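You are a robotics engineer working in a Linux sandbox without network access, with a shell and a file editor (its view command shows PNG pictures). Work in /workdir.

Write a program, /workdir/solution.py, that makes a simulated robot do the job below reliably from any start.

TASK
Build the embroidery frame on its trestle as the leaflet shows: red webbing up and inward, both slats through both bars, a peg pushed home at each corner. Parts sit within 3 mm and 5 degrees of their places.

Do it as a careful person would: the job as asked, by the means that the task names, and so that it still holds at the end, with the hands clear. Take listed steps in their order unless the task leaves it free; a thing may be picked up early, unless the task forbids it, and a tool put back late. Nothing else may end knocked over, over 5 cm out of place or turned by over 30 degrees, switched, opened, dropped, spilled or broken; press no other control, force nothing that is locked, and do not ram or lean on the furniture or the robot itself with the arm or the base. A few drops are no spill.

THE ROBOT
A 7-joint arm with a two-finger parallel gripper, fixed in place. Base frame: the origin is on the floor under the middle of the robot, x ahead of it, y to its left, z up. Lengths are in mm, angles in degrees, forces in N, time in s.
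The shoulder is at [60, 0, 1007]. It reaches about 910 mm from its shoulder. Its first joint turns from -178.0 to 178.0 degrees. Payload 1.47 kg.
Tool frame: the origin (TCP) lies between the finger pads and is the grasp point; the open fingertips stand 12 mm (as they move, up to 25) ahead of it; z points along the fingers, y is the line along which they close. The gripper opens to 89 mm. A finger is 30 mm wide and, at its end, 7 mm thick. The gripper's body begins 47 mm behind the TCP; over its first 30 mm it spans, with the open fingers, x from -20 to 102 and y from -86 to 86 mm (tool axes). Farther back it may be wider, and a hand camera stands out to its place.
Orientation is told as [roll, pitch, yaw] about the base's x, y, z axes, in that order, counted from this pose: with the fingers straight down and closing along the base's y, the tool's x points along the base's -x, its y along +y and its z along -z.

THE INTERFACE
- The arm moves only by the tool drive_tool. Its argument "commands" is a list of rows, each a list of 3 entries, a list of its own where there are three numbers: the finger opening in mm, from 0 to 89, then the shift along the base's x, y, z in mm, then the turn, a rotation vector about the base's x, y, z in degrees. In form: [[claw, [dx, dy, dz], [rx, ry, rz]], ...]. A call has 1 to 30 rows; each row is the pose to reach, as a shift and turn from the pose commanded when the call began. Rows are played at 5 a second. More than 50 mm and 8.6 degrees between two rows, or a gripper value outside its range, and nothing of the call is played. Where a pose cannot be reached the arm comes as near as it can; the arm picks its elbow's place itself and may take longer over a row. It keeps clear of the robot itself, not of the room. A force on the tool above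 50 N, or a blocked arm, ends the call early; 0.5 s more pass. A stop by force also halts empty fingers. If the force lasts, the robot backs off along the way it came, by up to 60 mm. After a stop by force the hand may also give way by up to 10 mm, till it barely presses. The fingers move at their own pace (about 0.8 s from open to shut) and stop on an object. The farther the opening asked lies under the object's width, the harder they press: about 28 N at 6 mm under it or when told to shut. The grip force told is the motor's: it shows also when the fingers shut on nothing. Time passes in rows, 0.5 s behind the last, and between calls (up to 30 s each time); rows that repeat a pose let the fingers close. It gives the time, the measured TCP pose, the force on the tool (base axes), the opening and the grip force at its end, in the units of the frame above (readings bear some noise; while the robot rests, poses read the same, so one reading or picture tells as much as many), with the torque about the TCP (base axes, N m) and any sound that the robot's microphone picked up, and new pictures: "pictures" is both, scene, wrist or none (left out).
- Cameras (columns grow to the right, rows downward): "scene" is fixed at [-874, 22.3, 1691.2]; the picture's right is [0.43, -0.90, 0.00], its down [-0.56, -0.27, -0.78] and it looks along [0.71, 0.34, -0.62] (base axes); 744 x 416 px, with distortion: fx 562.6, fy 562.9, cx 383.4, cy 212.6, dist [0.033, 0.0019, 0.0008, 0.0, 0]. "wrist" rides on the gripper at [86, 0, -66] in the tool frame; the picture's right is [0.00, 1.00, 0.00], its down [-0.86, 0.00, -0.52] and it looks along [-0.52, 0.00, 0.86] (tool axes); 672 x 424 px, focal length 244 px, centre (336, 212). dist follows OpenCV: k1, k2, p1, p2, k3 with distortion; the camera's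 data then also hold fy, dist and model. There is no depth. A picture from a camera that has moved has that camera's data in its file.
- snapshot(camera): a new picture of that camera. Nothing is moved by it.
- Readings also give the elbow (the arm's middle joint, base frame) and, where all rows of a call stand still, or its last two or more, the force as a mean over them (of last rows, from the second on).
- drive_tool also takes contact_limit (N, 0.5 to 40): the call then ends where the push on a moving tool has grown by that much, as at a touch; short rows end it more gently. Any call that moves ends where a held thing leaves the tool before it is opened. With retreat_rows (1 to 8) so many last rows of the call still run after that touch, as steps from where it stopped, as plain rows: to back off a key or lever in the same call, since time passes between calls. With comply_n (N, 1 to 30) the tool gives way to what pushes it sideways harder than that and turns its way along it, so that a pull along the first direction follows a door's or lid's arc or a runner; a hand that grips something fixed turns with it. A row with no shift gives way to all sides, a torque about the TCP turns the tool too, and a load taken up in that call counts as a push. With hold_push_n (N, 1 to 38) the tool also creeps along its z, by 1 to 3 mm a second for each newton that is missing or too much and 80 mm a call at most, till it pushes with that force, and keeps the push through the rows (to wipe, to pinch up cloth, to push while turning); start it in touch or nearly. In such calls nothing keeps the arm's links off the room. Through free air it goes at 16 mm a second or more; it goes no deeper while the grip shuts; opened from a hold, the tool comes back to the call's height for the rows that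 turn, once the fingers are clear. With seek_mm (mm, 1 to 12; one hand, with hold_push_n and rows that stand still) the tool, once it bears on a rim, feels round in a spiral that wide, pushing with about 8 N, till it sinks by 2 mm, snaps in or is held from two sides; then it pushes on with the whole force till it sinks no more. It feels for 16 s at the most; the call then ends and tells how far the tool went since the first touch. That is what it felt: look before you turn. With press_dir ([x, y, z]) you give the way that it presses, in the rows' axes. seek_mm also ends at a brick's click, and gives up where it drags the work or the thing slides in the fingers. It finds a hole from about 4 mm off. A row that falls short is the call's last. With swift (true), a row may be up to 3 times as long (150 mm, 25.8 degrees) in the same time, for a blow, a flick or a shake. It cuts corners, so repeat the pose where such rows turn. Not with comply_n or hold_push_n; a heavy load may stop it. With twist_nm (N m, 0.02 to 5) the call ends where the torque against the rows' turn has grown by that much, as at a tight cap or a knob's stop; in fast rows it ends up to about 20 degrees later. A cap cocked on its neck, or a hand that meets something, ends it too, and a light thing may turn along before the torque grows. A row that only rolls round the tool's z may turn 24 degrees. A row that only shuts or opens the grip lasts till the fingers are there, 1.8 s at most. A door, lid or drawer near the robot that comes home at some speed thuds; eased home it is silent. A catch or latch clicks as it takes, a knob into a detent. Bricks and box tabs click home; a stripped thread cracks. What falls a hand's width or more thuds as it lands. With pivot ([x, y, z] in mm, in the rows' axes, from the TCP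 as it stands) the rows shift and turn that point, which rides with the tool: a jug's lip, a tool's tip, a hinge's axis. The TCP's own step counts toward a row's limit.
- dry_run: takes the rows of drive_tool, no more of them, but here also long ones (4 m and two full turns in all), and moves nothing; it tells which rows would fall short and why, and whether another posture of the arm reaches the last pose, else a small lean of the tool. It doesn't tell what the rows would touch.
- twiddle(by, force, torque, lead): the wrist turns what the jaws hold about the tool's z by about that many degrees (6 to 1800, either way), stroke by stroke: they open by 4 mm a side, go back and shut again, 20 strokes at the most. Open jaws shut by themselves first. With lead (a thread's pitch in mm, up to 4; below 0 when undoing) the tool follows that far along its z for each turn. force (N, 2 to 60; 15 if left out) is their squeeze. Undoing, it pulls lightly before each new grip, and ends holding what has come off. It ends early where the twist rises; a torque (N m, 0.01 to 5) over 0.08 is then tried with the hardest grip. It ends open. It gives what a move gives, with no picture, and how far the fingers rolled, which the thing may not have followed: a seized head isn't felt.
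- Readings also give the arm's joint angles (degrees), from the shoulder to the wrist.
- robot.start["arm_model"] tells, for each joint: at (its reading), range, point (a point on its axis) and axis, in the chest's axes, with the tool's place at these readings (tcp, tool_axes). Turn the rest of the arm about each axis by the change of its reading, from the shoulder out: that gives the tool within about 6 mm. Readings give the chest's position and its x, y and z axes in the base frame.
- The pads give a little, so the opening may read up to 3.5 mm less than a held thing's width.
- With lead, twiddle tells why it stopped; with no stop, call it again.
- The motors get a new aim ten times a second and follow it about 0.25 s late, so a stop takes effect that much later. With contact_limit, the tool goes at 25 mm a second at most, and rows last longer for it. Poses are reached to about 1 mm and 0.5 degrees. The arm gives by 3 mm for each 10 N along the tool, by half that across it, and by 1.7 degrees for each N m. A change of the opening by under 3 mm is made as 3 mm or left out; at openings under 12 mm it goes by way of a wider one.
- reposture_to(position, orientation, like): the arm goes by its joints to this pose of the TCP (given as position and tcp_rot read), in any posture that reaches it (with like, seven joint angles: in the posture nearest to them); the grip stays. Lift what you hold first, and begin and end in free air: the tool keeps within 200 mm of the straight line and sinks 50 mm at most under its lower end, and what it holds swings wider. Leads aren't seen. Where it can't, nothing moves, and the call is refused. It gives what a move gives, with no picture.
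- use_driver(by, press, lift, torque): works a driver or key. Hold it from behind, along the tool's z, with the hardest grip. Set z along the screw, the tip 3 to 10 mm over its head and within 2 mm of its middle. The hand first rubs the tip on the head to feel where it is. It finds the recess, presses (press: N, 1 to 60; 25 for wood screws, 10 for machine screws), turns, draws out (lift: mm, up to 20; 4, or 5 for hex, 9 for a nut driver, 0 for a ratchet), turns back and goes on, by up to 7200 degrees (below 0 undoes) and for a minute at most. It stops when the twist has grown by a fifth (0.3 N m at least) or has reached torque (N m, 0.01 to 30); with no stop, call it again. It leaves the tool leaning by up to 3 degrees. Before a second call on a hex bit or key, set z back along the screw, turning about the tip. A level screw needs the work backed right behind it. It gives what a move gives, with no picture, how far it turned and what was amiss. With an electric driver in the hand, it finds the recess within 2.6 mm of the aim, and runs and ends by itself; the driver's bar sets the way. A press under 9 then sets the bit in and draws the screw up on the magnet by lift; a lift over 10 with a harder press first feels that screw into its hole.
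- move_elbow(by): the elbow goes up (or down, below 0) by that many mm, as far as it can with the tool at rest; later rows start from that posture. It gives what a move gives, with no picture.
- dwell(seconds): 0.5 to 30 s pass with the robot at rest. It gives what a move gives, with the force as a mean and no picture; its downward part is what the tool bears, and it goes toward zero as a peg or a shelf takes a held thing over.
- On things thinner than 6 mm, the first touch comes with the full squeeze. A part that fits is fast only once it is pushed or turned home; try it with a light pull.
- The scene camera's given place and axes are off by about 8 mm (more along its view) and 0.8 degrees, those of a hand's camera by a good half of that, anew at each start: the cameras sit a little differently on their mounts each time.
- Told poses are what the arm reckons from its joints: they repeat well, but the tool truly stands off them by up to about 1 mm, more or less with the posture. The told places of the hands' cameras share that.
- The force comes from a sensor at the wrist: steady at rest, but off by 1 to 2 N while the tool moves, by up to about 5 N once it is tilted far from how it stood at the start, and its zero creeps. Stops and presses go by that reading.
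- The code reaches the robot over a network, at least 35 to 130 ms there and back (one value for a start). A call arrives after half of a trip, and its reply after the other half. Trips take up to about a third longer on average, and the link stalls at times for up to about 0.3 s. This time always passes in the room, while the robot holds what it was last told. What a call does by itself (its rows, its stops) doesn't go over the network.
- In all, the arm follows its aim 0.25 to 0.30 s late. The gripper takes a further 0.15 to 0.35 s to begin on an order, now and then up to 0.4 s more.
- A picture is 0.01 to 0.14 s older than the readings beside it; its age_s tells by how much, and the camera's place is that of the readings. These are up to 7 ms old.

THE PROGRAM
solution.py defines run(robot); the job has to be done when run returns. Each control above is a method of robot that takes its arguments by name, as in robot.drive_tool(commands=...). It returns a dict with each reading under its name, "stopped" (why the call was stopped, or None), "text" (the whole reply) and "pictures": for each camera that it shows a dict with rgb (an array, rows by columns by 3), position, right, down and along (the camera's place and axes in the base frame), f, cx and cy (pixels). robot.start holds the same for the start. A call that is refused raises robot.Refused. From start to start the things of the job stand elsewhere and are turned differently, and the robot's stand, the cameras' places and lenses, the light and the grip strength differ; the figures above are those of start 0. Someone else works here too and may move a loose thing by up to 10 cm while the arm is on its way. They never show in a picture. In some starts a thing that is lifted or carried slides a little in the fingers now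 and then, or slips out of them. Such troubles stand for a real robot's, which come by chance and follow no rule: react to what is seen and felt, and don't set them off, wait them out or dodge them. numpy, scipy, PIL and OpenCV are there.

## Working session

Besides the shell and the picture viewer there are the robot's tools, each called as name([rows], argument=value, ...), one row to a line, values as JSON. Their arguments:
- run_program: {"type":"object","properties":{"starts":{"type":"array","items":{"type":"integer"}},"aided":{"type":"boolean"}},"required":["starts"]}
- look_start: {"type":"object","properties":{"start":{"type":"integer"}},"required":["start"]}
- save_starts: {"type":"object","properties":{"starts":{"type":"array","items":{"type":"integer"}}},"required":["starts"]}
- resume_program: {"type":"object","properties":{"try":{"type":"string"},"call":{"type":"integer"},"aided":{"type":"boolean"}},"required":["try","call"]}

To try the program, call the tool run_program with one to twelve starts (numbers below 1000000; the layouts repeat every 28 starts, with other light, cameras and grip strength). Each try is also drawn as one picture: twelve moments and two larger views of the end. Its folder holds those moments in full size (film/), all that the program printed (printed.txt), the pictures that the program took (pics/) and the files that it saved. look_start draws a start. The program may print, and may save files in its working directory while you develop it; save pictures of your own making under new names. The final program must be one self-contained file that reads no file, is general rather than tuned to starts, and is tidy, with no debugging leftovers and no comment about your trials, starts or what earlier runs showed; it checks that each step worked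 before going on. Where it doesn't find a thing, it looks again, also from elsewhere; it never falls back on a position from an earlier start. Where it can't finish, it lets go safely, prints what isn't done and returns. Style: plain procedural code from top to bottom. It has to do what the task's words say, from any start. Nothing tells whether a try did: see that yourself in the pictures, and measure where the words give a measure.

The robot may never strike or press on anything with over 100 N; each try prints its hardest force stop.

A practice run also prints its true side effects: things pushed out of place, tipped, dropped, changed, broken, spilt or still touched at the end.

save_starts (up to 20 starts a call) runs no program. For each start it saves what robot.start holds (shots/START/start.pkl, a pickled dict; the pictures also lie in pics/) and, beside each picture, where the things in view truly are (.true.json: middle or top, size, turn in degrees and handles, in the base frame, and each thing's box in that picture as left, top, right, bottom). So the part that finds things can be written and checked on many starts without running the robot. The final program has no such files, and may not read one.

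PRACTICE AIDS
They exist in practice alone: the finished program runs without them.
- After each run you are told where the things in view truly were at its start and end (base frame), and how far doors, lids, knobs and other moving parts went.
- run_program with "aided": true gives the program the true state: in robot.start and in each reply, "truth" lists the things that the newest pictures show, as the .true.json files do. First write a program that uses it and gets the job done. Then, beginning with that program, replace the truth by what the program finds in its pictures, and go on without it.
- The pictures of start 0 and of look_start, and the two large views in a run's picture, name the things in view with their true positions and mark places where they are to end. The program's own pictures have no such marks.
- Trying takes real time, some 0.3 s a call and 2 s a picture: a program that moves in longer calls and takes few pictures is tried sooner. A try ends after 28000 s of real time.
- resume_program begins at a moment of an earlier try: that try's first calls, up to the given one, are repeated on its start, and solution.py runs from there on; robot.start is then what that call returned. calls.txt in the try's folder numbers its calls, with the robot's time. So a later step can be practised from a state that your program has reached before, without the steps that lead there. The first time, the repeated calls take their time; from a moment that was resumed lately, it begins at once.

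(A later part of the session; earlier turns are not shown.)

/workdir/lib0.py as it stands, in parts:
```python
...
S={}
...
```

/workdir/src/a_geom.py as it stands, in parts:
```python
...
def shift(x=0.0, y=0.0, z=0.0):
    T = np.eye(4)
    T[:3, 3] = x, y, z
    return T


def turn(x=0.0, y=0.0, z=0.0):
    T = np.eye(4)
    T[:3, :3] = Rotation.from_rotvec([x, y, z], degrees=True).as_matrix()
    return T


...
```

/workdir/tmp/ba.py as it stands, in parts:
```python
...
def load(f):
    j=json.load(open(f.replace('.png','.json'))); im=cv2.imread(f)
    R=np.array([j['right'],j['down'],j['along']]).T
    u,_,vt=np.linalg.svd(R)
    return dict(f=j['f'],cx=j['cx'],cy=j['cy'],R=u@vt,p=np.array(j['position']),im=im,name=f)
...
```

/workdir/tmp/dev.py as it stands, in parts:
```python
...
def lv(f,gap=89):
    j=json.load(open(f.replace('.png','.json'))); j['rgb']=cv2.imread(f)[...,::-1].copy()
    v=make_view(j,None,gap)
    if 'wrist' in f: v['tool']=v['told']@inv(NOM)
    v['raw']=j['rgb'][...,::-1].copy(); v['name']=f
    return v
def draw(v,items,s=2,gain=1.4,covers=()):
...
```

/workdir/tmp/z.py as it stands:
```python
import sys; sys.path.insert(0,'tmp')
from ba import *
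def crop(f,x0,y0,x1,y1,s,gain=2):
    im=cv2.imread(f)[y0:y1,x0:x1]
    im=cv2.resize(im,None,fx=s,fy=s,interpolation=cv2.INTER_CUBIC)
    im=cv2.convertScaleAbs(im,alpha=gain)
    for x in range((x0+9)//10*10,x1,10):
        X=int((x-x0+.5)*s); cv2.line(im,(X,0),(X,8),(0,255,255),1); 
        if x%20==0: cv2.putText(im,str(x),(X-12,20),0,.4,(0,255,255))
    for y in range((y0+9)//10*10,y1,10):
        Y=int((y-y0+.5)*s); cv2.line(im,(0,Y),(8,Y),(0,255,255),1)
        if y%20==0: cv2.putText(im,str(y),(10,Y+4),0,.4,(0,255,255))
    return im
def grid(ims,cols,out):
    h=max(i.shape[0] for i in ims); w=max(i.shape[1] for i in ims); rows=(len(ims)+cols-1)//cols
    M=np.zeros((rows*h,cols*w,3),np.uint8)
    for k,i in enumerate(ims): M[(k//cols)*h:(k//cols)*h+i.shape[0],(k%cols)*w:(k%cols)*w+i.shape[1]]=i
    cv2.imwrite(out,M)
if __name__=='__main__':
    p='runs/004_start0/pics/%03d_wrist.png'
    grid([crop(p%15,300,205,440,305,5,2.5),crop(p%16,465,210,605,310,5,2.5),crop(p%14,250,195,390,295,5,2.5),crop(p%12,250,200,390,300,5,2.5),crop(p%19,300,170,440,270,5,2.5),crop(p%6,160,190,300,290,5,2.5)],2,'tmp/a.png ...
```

```bash
cd /workdir; cat src/a_geom.py src/b_see.py
```

```text
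"""Builds the embroidery frame on its trestle: two bars, two slats, four pegs.

Parts are found by fitting their outlines in the hand camera's pictures. Poses
are 4x4 matrices; lengths are in mm and angles in degrees.
"""
import itertools

import cv2
import numpy as np
from scipy.spatial.transform import Rotation

S = {}  # what is known about the robot and the room during a run


# ---------------------------------------------------------------- poses

def shift(x=0.0, y=0.0, z=0.0):
    T = np.eye(4)
    T[:3, 3] = x, y, z
    return T


def turn(x=0.0, y=0.0, z=0.0):
    T = np.eye(4)
    T[:3, :3] = Rotation.from_rotvec([x, y, z], degrees=True).as_matrix()
    return T


def inv(T):
    return np.linalg.inv(T)


def apply(T, points):
    return np.asarray(points, float) @ T[:3, :3].T + T[:3, 3]


def rotvec(R):
    return Rotation.from_matrix(R[:3, :3]).as_rotvec(degrees=True)


def heading(v):
    return np.degrees(np.arctan2(v[1], v[0]))


def apart(A, B):
    """Distance and angle between two poses."""
    return np.linalg.norm(A[:3, 3] - B[:3, 3]), np.linalg.norm(rotvec(inv(A) @ B))


DOWN = turn(y=180)  # the tool with its fingers straight down


# ---------------------------------------------------------------- shapes

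def box(xs, ys, zs):
    return np.array(list(itertools.product(xs, ys, zs)), float)


def rings(profile, x=0.0, y=0.0):
    """Circles about a line along z, one for each (radius, height)."""
    a = np.linspace(0, 2 * np.pi, 24, endpoint=False)
    return np.array([[x + r * np.cos(t), y + r * np.sin(t), z] for r, z in profile for t in a])


# A shape is a list of convex pieces: (corners, colour key, facing). The key
# weighs red, green and blue so that the piece reads higher than what is around
# it. A mark on a surface has the direction it faces; a solid piece has None.
WOOD, HOLE, RED, TEAL = np.array([[1, 0, -1], [-1, 0, 1], [1, -1.3, .3], [-1, .6, .4]], np.float32)
UP = np.array([0, 0, 1.0])
SIDES = (-1, 1)

BAR_X, SLAT_Y = 110.0, 100.0  # the corners, from the trestle's middle
SEAT, BAR_HALF = 34.0, 14.0  # the pockets' floor over the table; half a bar's thickness
LEVEL = SEAT + BAR_HALF  # the bars' and slats' middle over the table
PEG_HEAD, PEG_SHAFT = 16.0, 34.0

TRESTLE = (
    [(box((-132.5, 132.5), (128 * j, 158 * j), (0, SEAT)), WOOD, None) for j in SIDES]
    + [(box((87.5 * i, 132.5 * i), (128 * j, 158 * j), (SEAT, 44)), WOOD, None)
       for i in SIDES for j in SIDES]
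    + [(box((50 * i, 70 * i), (-130, 130), (0, 12)), WOOD, None) for i in SIDES]
    + [(rings([(4.4, 12.5)], 60 * i, 70 * j), HOLE, UP) for i in SIDES for j in SIDES])
BAR = (
    [(box((-14, 14), (-150, 150), (-14, 14)), WOOD, None),
     (box((-3, 23), (-75, 75), (14, 15)), RED, None)]
    + [(rings([(3.4, 14)], 0, SLAT_Y * j), HOLE, UP) for j in SIDES])
SLAT = (
    [(np.vstack([box((-144, 144), (-12, 12), (-3.5, 3.5)),
                 box((-150, 150), (-9, 9), (-1.5, 1.5))]), WOOD, None)]
    + [(rings([(3.4, 3.5)], x * i), HOLE, UP) for x in (50, 80, 110) for i in SIDES])
BLOCK = [(box((-25, 25), (-90, 90), (-15, 15)), WOOD, None)]
# A peg's origin is the middle of its head; z runs from its point to its head.
PEG = [(rings([(5, 8), (7.5, 5.5), (7.5, -8)]), TEAL, None),
       (rings([(3, -8), (3, -37), (1, -42)]), TEAL, None)]


def finger_tip(gap):
    """How far the fingertips stand ahead of the TCP at this opening."""
    return np.interp(gap, [0, 15, 30, 45, 60, 75, 89], [25, 25, 24.5, 23, 20.5, 17, 12])


def hand_boxes(gap):
    """The hand as boxes (x, y and z ranges) in the tool frame."""
    tip, half = finger_tip(gap), gap / 2
    boxes = [((-20, 102), (-30, 30), (-90, -47)), ((-40, 40), (-60, 60), (-150, -60)),
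             ((-48, 48), (-48, 48), (-290, -150))]
    for j in SIDES:
        boxes += [((-15, 15), (half * j, (half + 8) * j), (tip - 15, tip)),
                  ((-15, 15), (half * j, (half + 14) * j), (tip - 45, tip - 15)),
                  ((-20, 20), (half * j, (half + 42) * j), (-70, tip - 45))]
    return boxes


# ---------------------------------------------------------------- pictures

def make_view(picture, tool=None, gap=0.0):
    """A picture with its colours scaled so that the table reads grey."""
    rgb = picture["rgb"].astype(np.float32)
    pixels = cv2.resize(rgb, None, fx=0.125, fy=0.125, interpolation=cv2.INTER_AREA).reshape(-1, 3)
    grey = pixels[(np.ptp(pixels, axis=1) < 0.2 * pixels.mean(1))
                  & (pixels.mean(1) > 0.5 * np.percentile(pixels.mean(1), 70))]
    told = shift(*picture["position"])
    told[:3, :3] = Rotation.from_matrix(
        np.array([picture["right"], picture["down"], picture["along"]]).T).as_matrix()
    return {"rgb": rgb / np.median(grey if len(grey) else pixels, axis=0), "told": told,
            "f": picture["f"], "centre": np.array([picture["cx"], picture["cy"]]) - 0.5,
            "tool": tool, "gap": gap}


def camera(view):
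    return view["told"] if view["tool"] is None else view["told"] @ S["mount"]


def project(view, T, points):
    """Where points given in the frame T show in the picture."""
    c = apply(inv(camera(view)) @ T, points)
    return c[..., :2] / np.maximum(c[..., 2:], 1.0) * view["f"] + view["centre"]


def on_plane(view, pixels, z):
    """The points at height z that these pixels show."""
    C = camera(view)
    rays = np.c_[(pixels - view["centre"]) / view["f"], np.ones(len(pixels))] @ C[:3, :3].T
    return C[:3, 3] + rays * ((z - C[2, 3]) / np.minimum(rays[:, 2:], -1e-3))


def sample(image, pixels, outside=0.0):
    pixels = pixels.astype(np.float32)
    return cv2.remap(image, pixels[..., 0], pixels[..., 1], cv2.INTER_LINEAR,
                     borderMode=cv2.BORDER_CONSTANT, borderValue=outside)


def paint(mask, view, T, corners):
    """Marks in the mask where a convex piece shows."""
    pixels = np.clip(project(view, T, corners), -5000, 5000)
    cv2.fillConvexPoly(mask, cv2.convexHull(np.round(pixels).astype(np.int32)), 1)


def hidden(view, covers=()):
    """The pixels hidden by the fingers and by covers, a list of (pose, shape)."""
    mask = np.zeros(view["rgb"].shape[:2], np.uint8)
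    if view["tool"] is not None:
        for xs, ys, zs in hand_boxes(view["gap"])[3:]:
            paint(mask, view, view["tool"], box(xs, ys, zs))
    for T, shape in covers:
        for corners, _, _ in shape:
            paint(mask, view, T, corners)
    mask[[0, -1]] = mask[:, [0, -1]] = 1
    return cv2.dilate(mask, np.ones((5, 5), np.uint8))


def colours(view):
    """Masks of the pixels that have each material's colour."""
    if "colours" not in view:
        r, g, b = cv2.split(cv2.GaussianBlur(view["rgb"], (0, 0), 0.8) + 0.02)
        red = r > 2.2 * g
        wood = (r > 1.25 * b) & (r > 1.12 * g) & (r - b > 0.08) & ~red
        view["colours"] = {
            "red": red & (r > 0.3), "pale": wood & (g > 0.78), "dark": wood & (g <= 0.78),
            "teal": (g > 1.4 * r) & (b > 0.75 * g) & (b < 1.3 * g) & (g - r > 0.1),
            "paper": (r > 1.03 * b) & (b > 0.9) & ~wood}
    return view["colours"]


# ---------------------------------------------------------------- finding things

def search(view, frame, reach, layers, angles, count=1, cell=3.0, covers=()):
    """The best flat placements of a pattern within reach (x, y) of a frame.

    Each layer is (colour, height, rectangles); a rectangle is (x range, y range,
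    weight). Gives (score, pose) pairs, best first; a perfect match scores 1.
    """
    span = max(np.hypot(np.abs(xs).max(), np.abs(ys).max()) for _, _, rs in layers for xs, ys, _ in rs)
    k = int(span / cell) + 1
    nx, ny = int(reach[0] / cell), int(reach[1] / cell)
    x, y = np.meshgrid(np.arange(-nx - k, nx + k + 1) * cell, np.arange(-ny - k, ny + k + 1) * cell)
    seen = 1 - hidden(view, covers).astype(np.float32)
    maps = []
    for colour, z, _ in layers:
        pixels = project(view, frame, np.dstack([x, y, np.full_like(x, z)]))
        maps.append(sample((colours(view)[colour] - 0.3).astype(np.float32) * seen, pixels) + 0.3)
    u, v = np.meshgrid(np.arange(-k, k + 1) * cell, np.arange(-k, k + 1) * cell)
    best = np.full((2 * ny + 1, 2 * nx + 1), -1.0)
    best_angle = np.zeros_like(best)
    for angle in angles:
        c, s = np.cos(np.radians(angle)), np.sin(np.radians(angle))
        score = full = 0.0
        for image, (_, _, rectangles) in zip(maps, layers):
            kernel = np.zeros(u.shape, np.float32)
            for xs, ys, weight in rectangles:
                inside = np.minimum(np.ptp(xs) / 2 - abs(c * u + s * v - np.mean(xs)),
                                    np.ptp(ys) / 2 - abs(c * v - s * u - np.mean(ys)))
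                kernel += weight * np.clip(inside / cell + 0.5, 0, 1)
            score = score + cv2.matchTemplate(image, kernel, cv2.TM_CCORR)
            full += kernel[kernel > 0].sum()
        best_angle[score / full > best] = angle
        best = np.maximum(best, score / full)
    found = []
    x, y = x[k:-k, k:-k], y[k:-k, k:-k]
    xs, ys, _ = layers[0][2][0]
    for _ in range(count):
        i = np.unravel_index(best.argmax(), best.shape)
        T = shift(x[i], y[i]) @ turn(z=best_angle[i])
        found.append((best[i], frame @ T))
        local = apply(inv(T), np.dstack([x, y, 0 * x]))
        best[(abs(local[..., 0]) < 0.7 * np.ptp(xs)) & (abs(local[..., 1]) < 0.7 * np.ptp(ys))] = -1
    return found


def outline(view, T, shape, mask):
    """Points on a shape's visible outline, with their pixels, outward normals and keys."""
    eye = (inv(T) @ camera(view))[:3, 3]
    hulls = []
    for corners, key, facing in shape:
        ray = eye - corners.mean(0)
        if facing is None or ray @ facing > 0.3 * np.linalg.norm(ray):
            hulls.append((corners, key, facing))
    rows = []
    for corners, key, facing in hulls:
        to_camera = inv(camera(view)) @ T
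        depth = apply(to_camera, corners)[:, 2]
        if depth.max() < 30:
            continue
        # Seen from straight before it, a piece's outline doesn't depend on where the camera aims.
        rays = corners - eye
        rays /= np.linalg.norm(rays, axis=1, keepdims=True)
        axes = np.linalg.svd(rays, full_matrices=False)[2]
        local = rays @ axes.T
        ring = corners[cv2.convexHull((local[:, 1:] / local[:, :1]).astype(np.float32),
                                      returnPoints=False)[:, 0]]
        sides = np.roll(ring, -1, 0) - ring
        lengths = np.linalg.norm(sides, axis=1)
        ends = np.cumsum(lengths)
        at = np.linspace(0, ends[-1], int(np.clip(ends[-1] / 2.5, 24, 260)), endpoint=False) + 0.01
        i = np.searchsorted(ends, at)
        points = ring[i] + sides[i] * (1 - (ends[i] - at) / lengths[i])[:, None]
        pixels = project(view, T, points)
        along = project(view, T, points + 0.1 * sides[i] / lengths[i, None]) - pixels
        normals = along[:, ::-1] * [1, -1] / (np.linalg.norm(along, axis=1, keepdims=True) + 1e-9)
        inward = project(view, T, points + 0.01 * (corners.mean(0) - points)) - pixels
        normals *= -np.sign((normals * inward).sum(1))[:, None]
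        blocked = mask.copy()
        if facing is None:
            for other, other_key, other_facing in hulls:
                if other is not corners and other_facing is None and other_key @ key > 0 \
                        and (other_key == key).all() | (key == WOOD).all():
                    paint(blocked, view, T, other)
        keep = sample(blocked, (pixels + normals)[None], 1)[0] == 0
        keep &= apply(to_camera, points)[:, 2] > 30
        size = 99 if facing is None else np.ptp(pixels, axis=0).min() / 2
        rows.append(np.c_[points, pixels, normals, np.tile([*key, size], (len(points), 1))][keep])
    rows = np.vstack(rows) if rows else np.zeros((0, 11))
    return rows[:, :3], rows[:, 3:5], rows[:, 5:7], rows[:, 7:10], rows[:, 10]


def edges(view, pixels, normals, keys, reach):
    """How far along each normal the picture's edge lies, and how strong it is."""
    steps = np.arange(-reach - 1.5, reach + 1.6, 0.5)
    line = pixels[:, None] + normals[:, None] * steps[:, None]
    across = (normals[:, ::-1] * [1, -1])[:, None]
    profile = sum((sample(view["rgb"], line + across * t) * keys[:, None]).sum(2) for t in (-1, 0, 1)) / 3
    slope = profile[:, :-4] + profile[:, 1:-3] - profile[:, 3:-1] - profile[:, 4:]
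    steps = steps[2:-2]
    peak = (slope[:, 1:-1] >= slope[:, :-2]) & (slope[:, 1:-1] > slope[:, 2:])
    i = (slope[:, 1:-1] * peak * np.exp(-(steps[1:-1] / reach) ** 2)).argmax(1)
    n = np.arange(len(i))
    a, b, c = slope[n, i], slope[n, i + 1], slope[n, i + 2]
    return steps[i + 1] + 0.25 * (c - a) / np.maximum(2 * b - a - c, 1e-6), b * peak[n, i] / 2


def fit(views, shape, T, leeway, reach=6, covers=(), calibrate=False):
    """Moves a shape from the pose T until its outline lies on the pictures' edges.

    leeway tells how far it may plausibly be off, in its own frame: three shifts
    and three turns. With calibrate, the camera's mount is fitted as well. Gives
    the pose and the share of the visible outline that was matched.
    """
    prior = np.r_[leeway, [10, 10, 10, 1, 1, 1] if calibrate else [1e-4] * 6, 0.3] ** -2.0
    moved, share = np.zeros(13), 0.0
    masks = [hidden(view, covers) for view in views]
    for width in [w for w in (16, 16, 10, 10, 6, 6, 4, 4, 3, 2, 2, 2) if w <= reach]:
        J, offset, strength = [np.zeros((0, 13))], [], []
        for view, mask in zip(views, masks):
            points, pixels, normals, keys, size = outline(view, T, shape, mask)
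            use = size > 0.6 * width
            if not use.any():
                continue
            points, pixels, normals = points[use], pixels[use], normals[use]
            d, s = edges(view, pixels, normals, keys[use], width)
            to_camera = inv(camera(view)) @ T
            c = apply(to_camera, points)
            g = np.c_[normals, -(normals * c[:, :2]).sum(1) / c[:, 2]] * view["f"] / c[:, 2:]
            h = g @ to_camera[:3, :3]
            J.append(np.c_[h, np.radians(np.cross(points, h)), -g, -np.radians(np.cross(c, g)), d * 0 + 1])
            offset += list(d - moved[12])
            strength += list(s)
        J, offset, strength = np.vstack(J), np.array(offset), np.array(strength)
        if len(J) < 12:
            return T, 0.0
        step = np.zeros(13)
        for scale in np.array([1, 0.5, 0.3, 0.2, 0.2]) * width:
            weight = np.clip((strength - 0.04) / 0.15, 0, 1) / (1 + ((offset - J @ step) / scale) ** 2) ** 2
            step = np.linalg.solve(J.T @ (J * weight[:, None]) + np.diag(prior),
                                   J.T @ (weight * offset) - prior * moved)
        moved += step
        T = T @ shift(*step[:3]) @ turn(*step[3:6])
        if calibrate:
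            S["mount"] = S["mount"] @ shift(*step[6:9]) @ turn(*step[9:12])
        share = np.mean((abs(offset - J @ step) < 1.0) & (strength > 0.05))
    return T, share
```

```bash
cd /workdir; cat lib0.py; cat tmp/dev.py; cat tmp/t2.py; cat solution.py | tail -60
```

```text
import numpy as np, cv2, pickle
from scipy.spatial.transform import Rotation as Rot
R0=np.diag([-1.,1.,-1.])
def rot_of(rpy): return Rot.from_euler('xyz',rpy,degrees=True).as_matrix()@R0
def rpy_of(R): return Rot.from_matrix(R@R0.T).as_euler('xyz',degrees=True)
def Rz(a): return Rot.from_euler('z',a,degrees=True).as_matrix()
def Ry(a): return Rot.from_euler('y',a,degrees=True).as_matrix()
def Rx(a): return Rot.from_euler('x',a,degrees=True).as_matrix()
S={}
def init(robot):
    S['r']=robot; S['p']=np.array(robot.start['position'],float); S['R']=rot_of(robot.start['tcp_rot']); S['g']=89.; S['last']=robot.start
def move(p=None,R=None,g=None,step=45.,astep=8.,pictures='none',**kw):
    p=S['p'] if p is None else np.array(p,float); R=S['R'] if R is None else R; g=S['g'] if g is None else g
    while True:
        d=p-S['p']; rv=Rot.from_matrix(R@S['R'].T).as_rotvec(degrees=True)
        n=max(1,int(np.ceil(max(np.linalg.norm(d)/step,np.linalg.norm(rv)/astep))))
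        m=min(n,29)
        rows=[[g,list(d*(i+1)/n),list(rv*(i+1)/n)] for i in range(m)]
        rows.append(rows[-1])
        r=S['r'].drive_tool(commands=rows,pictures=pictures if m==n else 'none',**kw)
        S['last']=r; S['g']=g
        if r['stopped']:
            print('STOP',r['text']); S['p']=np.array(r['position'],float); S['R']=rot_of(r['tcp_rot']); return r
        S['p']=S['p']+d*m/n; S['R']=Rot.from_rotvec(rv*m/n,degrees=True).as_matrix()@S['R']
        if m==n: return r

def arm_of(start):
    m=start['arm_model']; c=np.array(start['chest position'])
    return dict(at=np.array(m['at']),lim=np.array(m['range']),pt=np.array(m['point'])+c,ax=np.array(m['axis'])/np.linalg.norm(m['axis'],axis=1)[:,None],tcp=np.array(m['tcp'])+c,R=np.array(m['tool_axes']).T)
def axrot(a,t):
    K=np.array([[0,-a[2],a[1]],[a[2],0,-a[0]],[-a[1],a[0],0]])
    return np.eye(3)+np.sin(t)*K+(1-np.cos(t))*K@K
def fk(A,q):
    R=np.eye(3); t=np.zeros(3); P=[];X=[]
    for i in range(7):
        P.append(R@A['pt'][i]+t); X.append(R@A['ax'][i])
        r=axrot(A['ax'][i],np.radians(q[i]-A['at'][i]))
        t=t+R@(A['pt'][i]-r@A['pt'][i]); R=R@r
    return R@A['tcp']+t,R@A['R'],np.array(P),np.array(X)
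def ik(A,p,R,q0,it=40):
    q=np.array(q0,float)
    W=np.array([1,1,.3,1,1,1,1.])
    for k in range(it):
        t,Q,P,X=fk(A,q)
        e=np.r_[p-t,200*Rot.from_matrix(R@Q.T).as_rotvec()]
        if np.linalg.norm(e)<.05: break
        J=np.c_[np.cross(X,t-P),200*X].T*W
        d=W*(J.T@np.linalg.solve(J@J.T+100*np.eye(6),e))
        d=np.degrees(d); d*=min(1,20/np.abs(d).max())
        q=q+d; q[6]=(q[6]+180)%360-180
        q[:6]=np.clip(q[:6],A['lim'][:6,0]+3,A['lim'][:6,1]-3)
    return q,np.linalg.norm(e)
def seed(p,R):
    b=np.degrees(np.arctan2(p[1],p[0]-60)); yaw=np.degrees(np.arctan2(-R[0,1],R[1,1]))
    return [b,20,0,90,0,70,(b-yaw)%360-180]
import sys,json,glob,pickle,time,os
sys.path.insert(0,'/workdir/tmp')
import numpy as np, cv2
from z import grid
np.set_printoptions(precision=2,suppress=True,linewidth=170)
src=''.join(open(f).read() for f in sorted(glob.glob('/workdir/src/[a-y]_*.py')))
exec(compile(src,'all','exec'))
S['mount']=np.eye(4)
NOM=np.eye(4); NOM[:3,:3]=np.array([[0,1,0],[-.8563,0,-.5164],[-.5164,0,.8563]]).T; NOM[:3,:3]=Rotation.from_matrix(NOM[:3,:3]).as_matrix(); NOM[:3,3]=[86.3,0,-66.3]
def lv(f,gap=89):
    j=json.load(open(f.replace('.png','.json'))); j['rgb']=cv2.imread(f)[...,::-1].copy()
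    v=make_view(j,None,gap)
    if 'wrist' in f: v['tool']=v['told']@inv(NOM)
    v['raw']=j['rgb'][...,::-1].copy(); v['name']=f
    return v
def draw(v,items,s=2,gain=1.4,covers=()):
    im=cv2.resize(cv2.convertScaleAbs(v['raw'],alpha=gain),None,fx=s,fy=s,interpolation=cv2.INTER_CUBIC)
    for T,shape in items:
        pts,px,n,k,sz=outline(v,T,shape,hidden(v,covers))[:5]
        if not len(px): continue
        d,st=edges(v,px,n,k,2)
        for p,dd,ss in zip(px,d,st):
            col=(255,0,0) if ss<.05 else (0,255,0) if abs(dd)<.5 else (0,255,255) if dd>0 else (255,0,255)
            cv2.circle(im,tuple(np.round(((p+.5)*s-.5)*16).astype(int)),int(16*max(1,s/4)),col,-1,cv2.LINE_AA,4)
    return im
def six(T): return np.r_[T[:3,3],rotvec(T)]
exec(open('/workdir/tmp/dev.py').read())
TP=[("dark",25,[((-132,132),(128*j,158*j),1) for j in SIDES]+[((-132,132),(165*j,185*j),-.5) for j in SIDES]),
    ("dark",8,[((50*i,70*i),(-128,128),1) for i in SIDES]+[((-40,40),(-110,110),-.5)])]
ims=[]
for s in range(1,13):
    V=[lv(f) for f in sorted(glob.glob(f'runs/005_start{s}/pics/*wrist.png'))[1:]]
    S['mount']=np.eye(4); t0=time.time()
    c=on_plane(V[0],np.array([[336,212.]]),740)[0]
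    sc,T=search(V[0],shift(*c),(250,250),TP,np.arange(-90,90,3),cell=5)[0]
    t1=time.time()
    # per-view start, then calibrate
    T1,sh=fit(V[:1],TRESTLE,T,[10,10,15,.1,.1,3],reach=10)
    T2,sh2=fit(V[:2],TRESTLE,T1,[10,10,15,.1,.1,3],reach=10,calibrate=True)
    T3,sh3=fit(V[:4],TRESTLE,T2,[10,10,15,.1,.1,3],reach=16,calibrate=True)
    m4=six(S['mount'])
    T4,sh4=fit(V,TRESTLE,T3,[10,10,15,.1,.1,3],reach=4,calibrate=True)
    print(s,round(sc,2),np.array([sh,sh2,sh3,sh4]),six(T3),m4,six(S['mount'])-m4,round(t1-t0,1),round(time.time()-t1,1))
    if s in(1,8): ims+=[draw(v,[(T3,TRESTLE)],s=1.5) for v in V[1:3]]
grid(ims,2,'tmp/a.png')
    q=np.array(q0,float)
    W=np.array([1,1,.3,1,1,1,1.])
    for k in range(it):
        t,Q,P,X=fk(A,q)
        e=np.r_[p-t,200*Rot.from_matrix(R@Q.T).as_rotvec()]
        if np.linalg.norm(e)<.05: break
        J=np.c_[np.cross(X,t-P),200*X].T*W
        d=W*(J.T@np.linalg.solve(J@J.T+100*np.eye(6),e))
        d=np.degrees(d); d*=min(1,20/np.abs(d).max())
        q=q+d; q[6]=(q[6]+180)%360-180
        q[:6]=np.clip(q[:6],A['lim'][:6,0]+3,A['lim'][:6,1]-3)
    return q,np.linalg.norm(e)
def seed(p,R):
    b=np.degrees(np.arctan2(p[1],p[0]-60)); yaw=np.degrees(np.arctan2(-R[0,1],R[1,1]))
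    return [b,20,0,90,0,70,(b-yaw)%360-180]
def run(robot):
    init(robot); A=arm_of(robot.start)
    log=open('log.txt','w')
    def L(*a): print(*a,file=log,flush=True)
    def rep(p,R,q=None):
        if q is None: q,e=ik(A,np.array(p,float),R,seed(p,R))
        r=robot.reposture_to(position=list(map(float,p)),orientation=list(rpy_of(R)),like=list(q)); S['p']=np.array(p,float);S['R']=R
        return r
    np.set_printoptions(precision=2,suppress=True,linewidth=170)
    # settle test
    for yaw in (-90,180,0):
        r=rep([0,520,950],Rz(yaw)@R0); a=robot.snapshot(camera='wrist')['pictures']['wrist']
        r2=robot.dwell(seconds=0.5); b=robot.snapshot(camera='wrist')['pictures']['wrist']
        r3=robot.dwell(seconds=0.5); c=robot.snapshot(camera='wrist')['pictures']['wrist']
        L('settle',r['position'],r['tcp_rot'],r2['position'],r2['tcp_rot'],r3['position'],r3['tcp_rot'],a['age_s'],r['clock'],r2['clock'],r3['clock'])
    # tip reach
    R=Rz(-90)@R0
    rep([0,540,860],R)
    for g in (89,75,60,45,30,15,0):
        move([0,540,790],g=g); move(); r0=move(pictures='wrist')
        r=robot.drive_tool(commands=[[g,[0,0,-i*2.],[0,0,0]] for i in range(1,24)],contact_limit=3)
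        d=robot.dwell(seconds=.5)
        L('tip',g,r0['finger_gap'],r['position'],r['ft_force'],d['position'],d['ft_force'],r0['ft_force'],r['stopped'])
        S['p']=np.array(r['position'])
    L(r['text'])
    # small moves
    r=move([0,540,830],g=40)
    for d,w in [((0,0,0),(0,0,0)),((.3,0,0),(0,0,0)),((.3,0,0),(0,0,0)),((-.3,0,0),(0,0,0)),((-1,0,0),(0,0,0)),((0,.5,0),(0,0,0)),((0,-.5,0),(0,0,0)),((0,0,.5),(0,0,0)),((0,0,-.5),(0,0,0)),((0,0,-2),(0,0,0)),((0,0,2),(0,0,0)),((0,0,0),(.2,0,0)),((0,0,0),(-.2,0,0)),((0,0,0),(0,.3,0)),((0,0,0),(0,0,.2)),((0,0,0),(0,0,-.2)),((30,0,0),(0,0,0)),((-30,0,0),(0,0,0)),((0,30,0),(0,0,0)),((0,-30,0),(0,0,0))]:
        r2=robot.drive_tool(commands=[[40,list(d),list(w)]])
        L('small',d,w,np.array(r2['position'])-r['position'],Rot.from_matrix(rot_of(r2['tcp_rot'])@rot_of(r['tcp_rot']).T).as_rotvec(degrees=True),r2['ft_force'],round(r2['clock']-r['clock'],2)); r=r2
    S['p']=np.array(r['position']); move([0,540,900],g=89)
    # mast
    for p,yaw in [((-200,480,900),-90),((-290,480,850),-90),((-290,560,820),0),((-300,380,820),0),((-330,430,900),-60)]:
        R=Rz(yaw)@R0
        for j1,j3 in [(125,0),(112,15),(105,25),(95,40),(85,55)]:
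            q0=seed(p,R); q0[0]=j1;q0[2]=j3; q0[1]=40
            q,e=ik(A,np.array(p,float),R,q0)
            try:
                r=rep(p,R,q); P=fk(A,r['joint angles'])[2]
                L('mast',p,q.round(0),round(e,1),np.array(r['joint angles']).round(0),r['elbow'],P[4].round(0),r['stopped'],r['clock'])
            except robot.Refused as x: L('mast',p,q.round(0),round(e,1),x)
    # falling short
    r=rep([200,500,950],Rz(-90)@R0)
    r=robot.drive_tool(commands=[[89,[0,40.*i,0],[0,0,0]] for i in range(1,9)]); L(r['text'],list(r.keys()))
    r=robot.drive_tool(commands=[[89,[0,-25.*i,0],[0,0,0]] for i in range(1,5)]); L(r['position'])
```

View /workdir/start0/pics/000_scene.png

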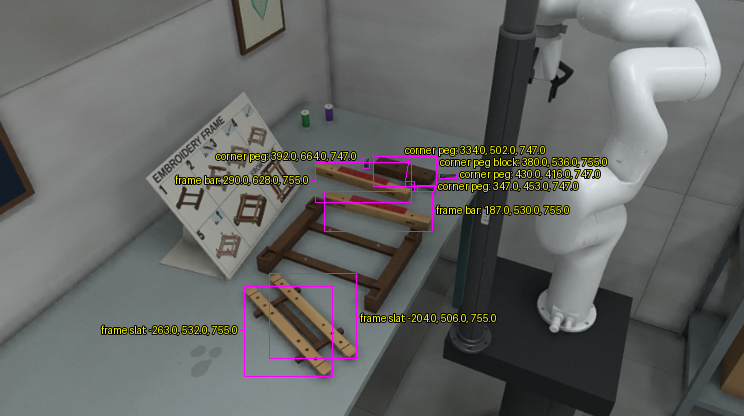

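```bash
cd /workdir; ls runs/ runs/003_start0/pics runs/004_start0/pics | head -120; cat tmp/ba.py; cat tmp/z.py; cat tmp/mont.py; ls runs/005_start1/pics
```

```text
runs/:
002_start1
003_start0
004_start0
005_start1
005_start10
005_start11
005_start12
005_start2
005_start3
005_start4
005_start5
005_start6
005_start7
005_start8
005_start9
006_start0

runs/003_start0/pics:
000_scene.json
000_scene.png
000_wrist.json
000_wrist.png
002_wrist.json
002_wrist.png
004_wrist.json
004_wrist.png
005_wrist.json
005_wrist.png
006_wrist.json
006_wrist.png
007_wrist.json
007_wrist.png
009_wrist.json
009_wrist.png
010_wrist.json
010_wrist.png
011_wrist.json
011_wrist.png
013_wrist.json
013_wrist.png
014_wrist.json
014_wrist.png
015_wrist.json
015_wrist.png
017_wrist.json
017_wrist.png
018_wrist.json
018_wrist.png
019_wrist.json
019_wrist.png
020_wrist.json
020_wrist.png
022_wrist.json
022_wrist.png
023_wrist.json
023_wrist.png

runs/004_start0/pics:
000_scene.json
000_scene.png
000_wrist.json
000_wrist.png
002_wrist.json
002_wrist.png
003_wrist.json
003_wrist.png
005_wrist.json
005_wrist.png
006_wrist.json
006_wrist.png
009_wrist.json
009_wrist.png
011_wrist.json
011_wrist.png
012_wrist.json
012_wrist.png
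014_wrist.json
014_wrist.png
015_wrist.json
015_wrist.png
016_wrist.json
016_wrist.png
018_wrist.json
018_wrist.png
019_wrist.json
019_wrist.png
020_wrist.json
020_wrist.png
021_wrist.json
021_wrist.png
023_wrist.json
023_wrist.png
024_wrist.json
024_wrist.png
025_wrist.json
025_wrist.png
027_wrist.json
027_wrist.png
028_wrist.json
028_wrist.png
030_wrist.json
030_wrist.png
031_wrist.json
031_wrist.png
033_wrist.json
033_wrist.png
034_wrist.json
034_wrist.png
036_wrist.json
036_wrist.png
037_wrist.json
037_wrist.png
038_wrist.json
038_wrist.png
040_wrist.json
040_wrist.png
041_wrist.json
041_wrist.png
042_wrist.json
import cv2, json, numpy as np, glob, pickle
from scipy.optimize import least_squares
from scipy.spatial.transform import Rotation as Rot
def load(f):
    j=json.load(open(f.replace('.png','.json'))); im=cv2.imread(f)
    R=np.array([j['right'],j['down'],j['along']]).T
    u,_,vt=np.linalg.svd(R)
    return dict(f=j['f'],cx=j['cx'],cy=j['cy'],R=u@vt,p=np.array(j['position']),im=im,name=f)
def cam(v,c):
    return v['p']+v['R']@c[:3], v['R']@Rot.from_rotvec(c[3:6],degrees=True).as_matrix()
def proj(v,c,P):
    p,R=cam(v,c); X=(np.atleast_2d(P)-p)@R
    f=v['f']*(1+(c[6] if len(c)>6 else 0))
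    n=X[:,:2]/X[:,2:]
    if len(c)>7: n=n*(1+c[7]*(n**2).sum(1,keepdims=True))
    return n*f+[v['cx']-.5,v['cy']-.5]
def back(v,c,uv,z):
    p,R=cam(v,c); d=R@np.array([(uv[0]-v['cx']+.5)/v['f'],(uv[1]-v['cy']+.5)/v['f'],1]); return p+d*(z-p[2])/d[2]
def ortho(v,c,z,x0,x1,y0,y1,s):
    xs=np.arange(x0,x1,1/s); ys=np.arange(y1,y0,-1/s); X,Y=np.meshgrid(xs,ys)
    uv=proj(v,c,np.c_[X.ravel(),Y.ravel(),np.full(X.size,z)]).astype(np.float32)
    return cv2.remap(v['im'],uv[:,0].reshape(X.shape),uv[:,1].reshape(X.shape),cv2.INTER_CUBIC)
def disc(v,c,P,r,sign):
    s=6; o=ortho(v,c,P[2],P[0]-2.2*r,P[0]+2.2*r,P[1]-2.2*r,P[1]+2.2*r,s).astype(float)
    g=o[...,0] if sign>0 else o[...,2]-o[...,0]*.6
    g=cv2.GaussianBlur(g,(0,0),2)*sign
    n=g.shape[0]; yy,xx=np.mgrid[:n,:g.shape[1]]
    hi=np.percentile(g,94); lo=np.median(g)
    if hi-lo<20: return None
    m=(g>(hi+lo)/2).astype(np.uint8)
    k,lab,st,ce=cv2.connectedComponentsWithStats(m)
    best=None
    for i in range(1,k):
        a=st[i,4]/(np.pi*(r*s)**2)
        if .6<a<1.6 and abs(st[i,2]/st[i,3]-1)<.2 and st[i,4]/(st[i,2]*st[i,3])>.7 and st[i,0]>0 and st[i,1]>0 and st[i,0]+st[i,2]<g.shape[1] and st[i,1]+st[i,3]<n: best=i
    if best is None: return None
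    Q=np.array([P[0]-2.2*r+ce[best,0]/s,P[1]+2.2*r-ce[best,1]/s,P[2]])
    return proj(v,c,Q)[0],np.sqrt(st[best,4]/np.pi)/s
if __name__=='__main__':
    V=[load(f) for f in sorted(glob.glob('runs/003_start0/pics/*wrist.png'))+sorted(glob.glob('runs/004_start0/pics/*wrist.png'))[:15]]
    v=load('runs/004_start0/pics/003_wrist.png'); c=np.zeros(8)
    pts=[];kind=[]
    for uv in [(283,173),(396,173),(282,305),(396,305)]: pts.append(back(v,c,uv,752)); kind.append((4.5,1))
    for uv in [(128,144),(116,172),(103,201),(68,280),(55,309),(42,337),(186,168),(173,197),(160,226),(121,312),(109,338),(100,366)]: pts.append(back(v,c,uv,759)); kind.append((3.5,-1))
    for uv in [(514,147),(624,50),(621,248)]: pts.append(back(v,c,uv,768)); kind.append((3.5,-1))
    pts=np.array(pts)
    for it in range(5):
        obs=[]
        for i,w in enumerate(V):
            for k,P in enumerate(pts):
                uv=proj(w,c,P)[0]; p,R=cam(w,c)
                if ((P-p)@R)[2]<20 or not(8<uv[0]<664 and 8<uv[1]<416): continue
                if (p[2]-P[2])/np.linalg.norm(p-P)<.6: continue
                d=disc(w,c,P,*kind[k])
                if d is not None: obs.append((i,k,d[0],d[1]))
        def res(x):
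            return np.concatenate([proj(V[i],x[:8],x[8:].reshape(-1,3)[k])[0]-uv for i,k,uv,_ in obs]+[(x[8:]-pts.ravel())*1e-3])
        r=least_squares(res,np.r_[c,pts.ravel()],loss='soft_l1',f_scale=.5); c=r.x[:8]; pts=r.x[8:].reshape(-1,3)
        print(len(obs),c.round(3),np.sqrt(np.mean(r.fun[:2*len(obs)]**2)))
    for k,P in enumerate(pts): print(k,P.round(2),sum(o[1]==k for o in obs),np.round(np.median([o[3] for o in obs if o[1]==k]),2))
    e=r.fun[:2*len(obs)].reshape(-1,2)
    for i in range(len(V)):
        m=[o[0]==i for o in obs]
        if any(m): print(V[i]['name'][5:8],V[i]['name'][-13:-10],sum(m),e[m].mean(0).round(2),e[m].std(0).round(2))
    pickle.dump((c,pts),open('tmp/cal0.pkl','wb'))
import sys; sys.path.insert(0,'tmp')
from ba import *
def crop(f,x0,y0,x1,y1,s,gain=2):
    im=cv2.imread(f)[y0:y1,x0:x1]
    im=cv2.resize(im,None,fx=s,fy=s,interpolation=cv2.INTER_CUBIC)
    im=cv2.convertScaleAbs(im,alpha=gain)
    for x in range((x0+9)//10*10,x1,10):
        X=int((x-x0+.5)*s); cv2.line(im,(X,0),(X,8),(0,255,255),1); 
        if x%20==0: cv2.putText(im,str(x),(X-12,20),0,.4,(0,255,255))
    for y in range((y0+9)//10*10,y1,10):
        Y=int((y-y0+.5)*s); cv2.line(im,(0,Y),(8,Y),(0,255,255),1)
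        if y%20==0: cv2.putText(im,str(y),(10,Y+4),0,.4,(0,255,255))
    return im
def grid(ims,cols,out):
    h=max(i.shape[0] for i in ims); w=max(i.shape[1] for i in ims); rows=(len(ims)+cols-1)//cols
    M=np.zeros((rows*h,cols*w,3),np.uint8)
    for k,i in enumerate(ims): M[(k//cols)*h:(k//cols)*h+i.shape[0],(k%cols)*w:(k%cols)*w+i.shape[1]]=i
    cv2.imwrite(out,M)
if __name__=='__main__':
    p='runs/004_start0/pics/%03d_wrist.png'
    grid([crop(p%15,300,205,440,305,5,2.5),crop(p%16,465,210,605,310,5,2.5),crop(p%14,250,195,390,295,5,2.5),crop(p%12,250,200,390,300,5,2.5),crop(p%19,300,170,440,270,5,2.5),crop(p%6,160,190,300,290,5,2.5)],2,'tmp/a.png')
import cv2, numpy as np, sys
def mont(files, cols, out, scale=1.0):
    ims=[cv2.imread(f) for f in files]
    ims=[cv2.resize(i,None,fx=scale,fy=scale,interpolation=cv2.INTER_AREA if scale<1 else cv2.INTER_CUBIC) for i in ims]
    h=max(i.shape[0] for i in ims); w=max(i.shape[1] for i in ims)
    rows=(len(ims)+cols-1)//cols
    M=np.zeros((rows*h,cols*w,3),np.uint8)
    for k,i in enumerate(ims):
        i=i.copy()
        cv2.putText(i,files[k][-28:],(3,14),0,0.45,(0,255,255),1)
        M[(k//cols)*h:(k//cols)*h+i.shape[0],(k%cols)*w:(k%cols)*w+i.shape[1]]=i
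    cv2.imwrite(out,M)
if __name__=='__main__':
    mont(sys.argv[4:],int(sys.argv[2]),sys.argv[1],float(sys.argv[3]))
000_scene.json
000_scene.png
000_wrist.json
000_wrist.png
002_wrist.json
002_wrist.png
004_wrist.json
004_wrist.png
007_wrist.json
007_wrist.png
009_wrist.json
009_wrist.png
013_wrist.json
013_wrist.png
015_wrist.json
015_wrist.png
```

```bash
cd /workdir; cat > tmp/t4.py <<'E'
exec(open('/workdir/tmp/dev.py').read())
c,pts=pickle.load(open('tmp/cal0.pkl','rb'))
S['mount']=shift(*c[:3])@turn(*c[3:6])
print(pts[:4])
fs=sorted(glob.glob('runs/003_start0/pics/*wrist.png'))+sorted(glob.glob('runs/004_start0/pics/*wrist.png'))[:15]
T=shift(*pts[:4,:2].mean(0),740.6)
ims=[]
for f in fs:
    v=lv(f); 
    im=draw(v,[(T,TRESTLE)],s=0.6,gain=1.6)
    cv2.putText(im,f[5:8]+f[-14:-10],(3,14),0,.5,(0,255,255))
    ims.append(im)
grid(ims[:36],5,'tmp/a.png')
E
python3 tmp/t4.py
```

```text
[[-60.61 606.54 753.88]
 [ 59.42 606.62 753.83]
 [-60.44 466.63 753.61]
 [ 59.57 466.7  753.49]]
```

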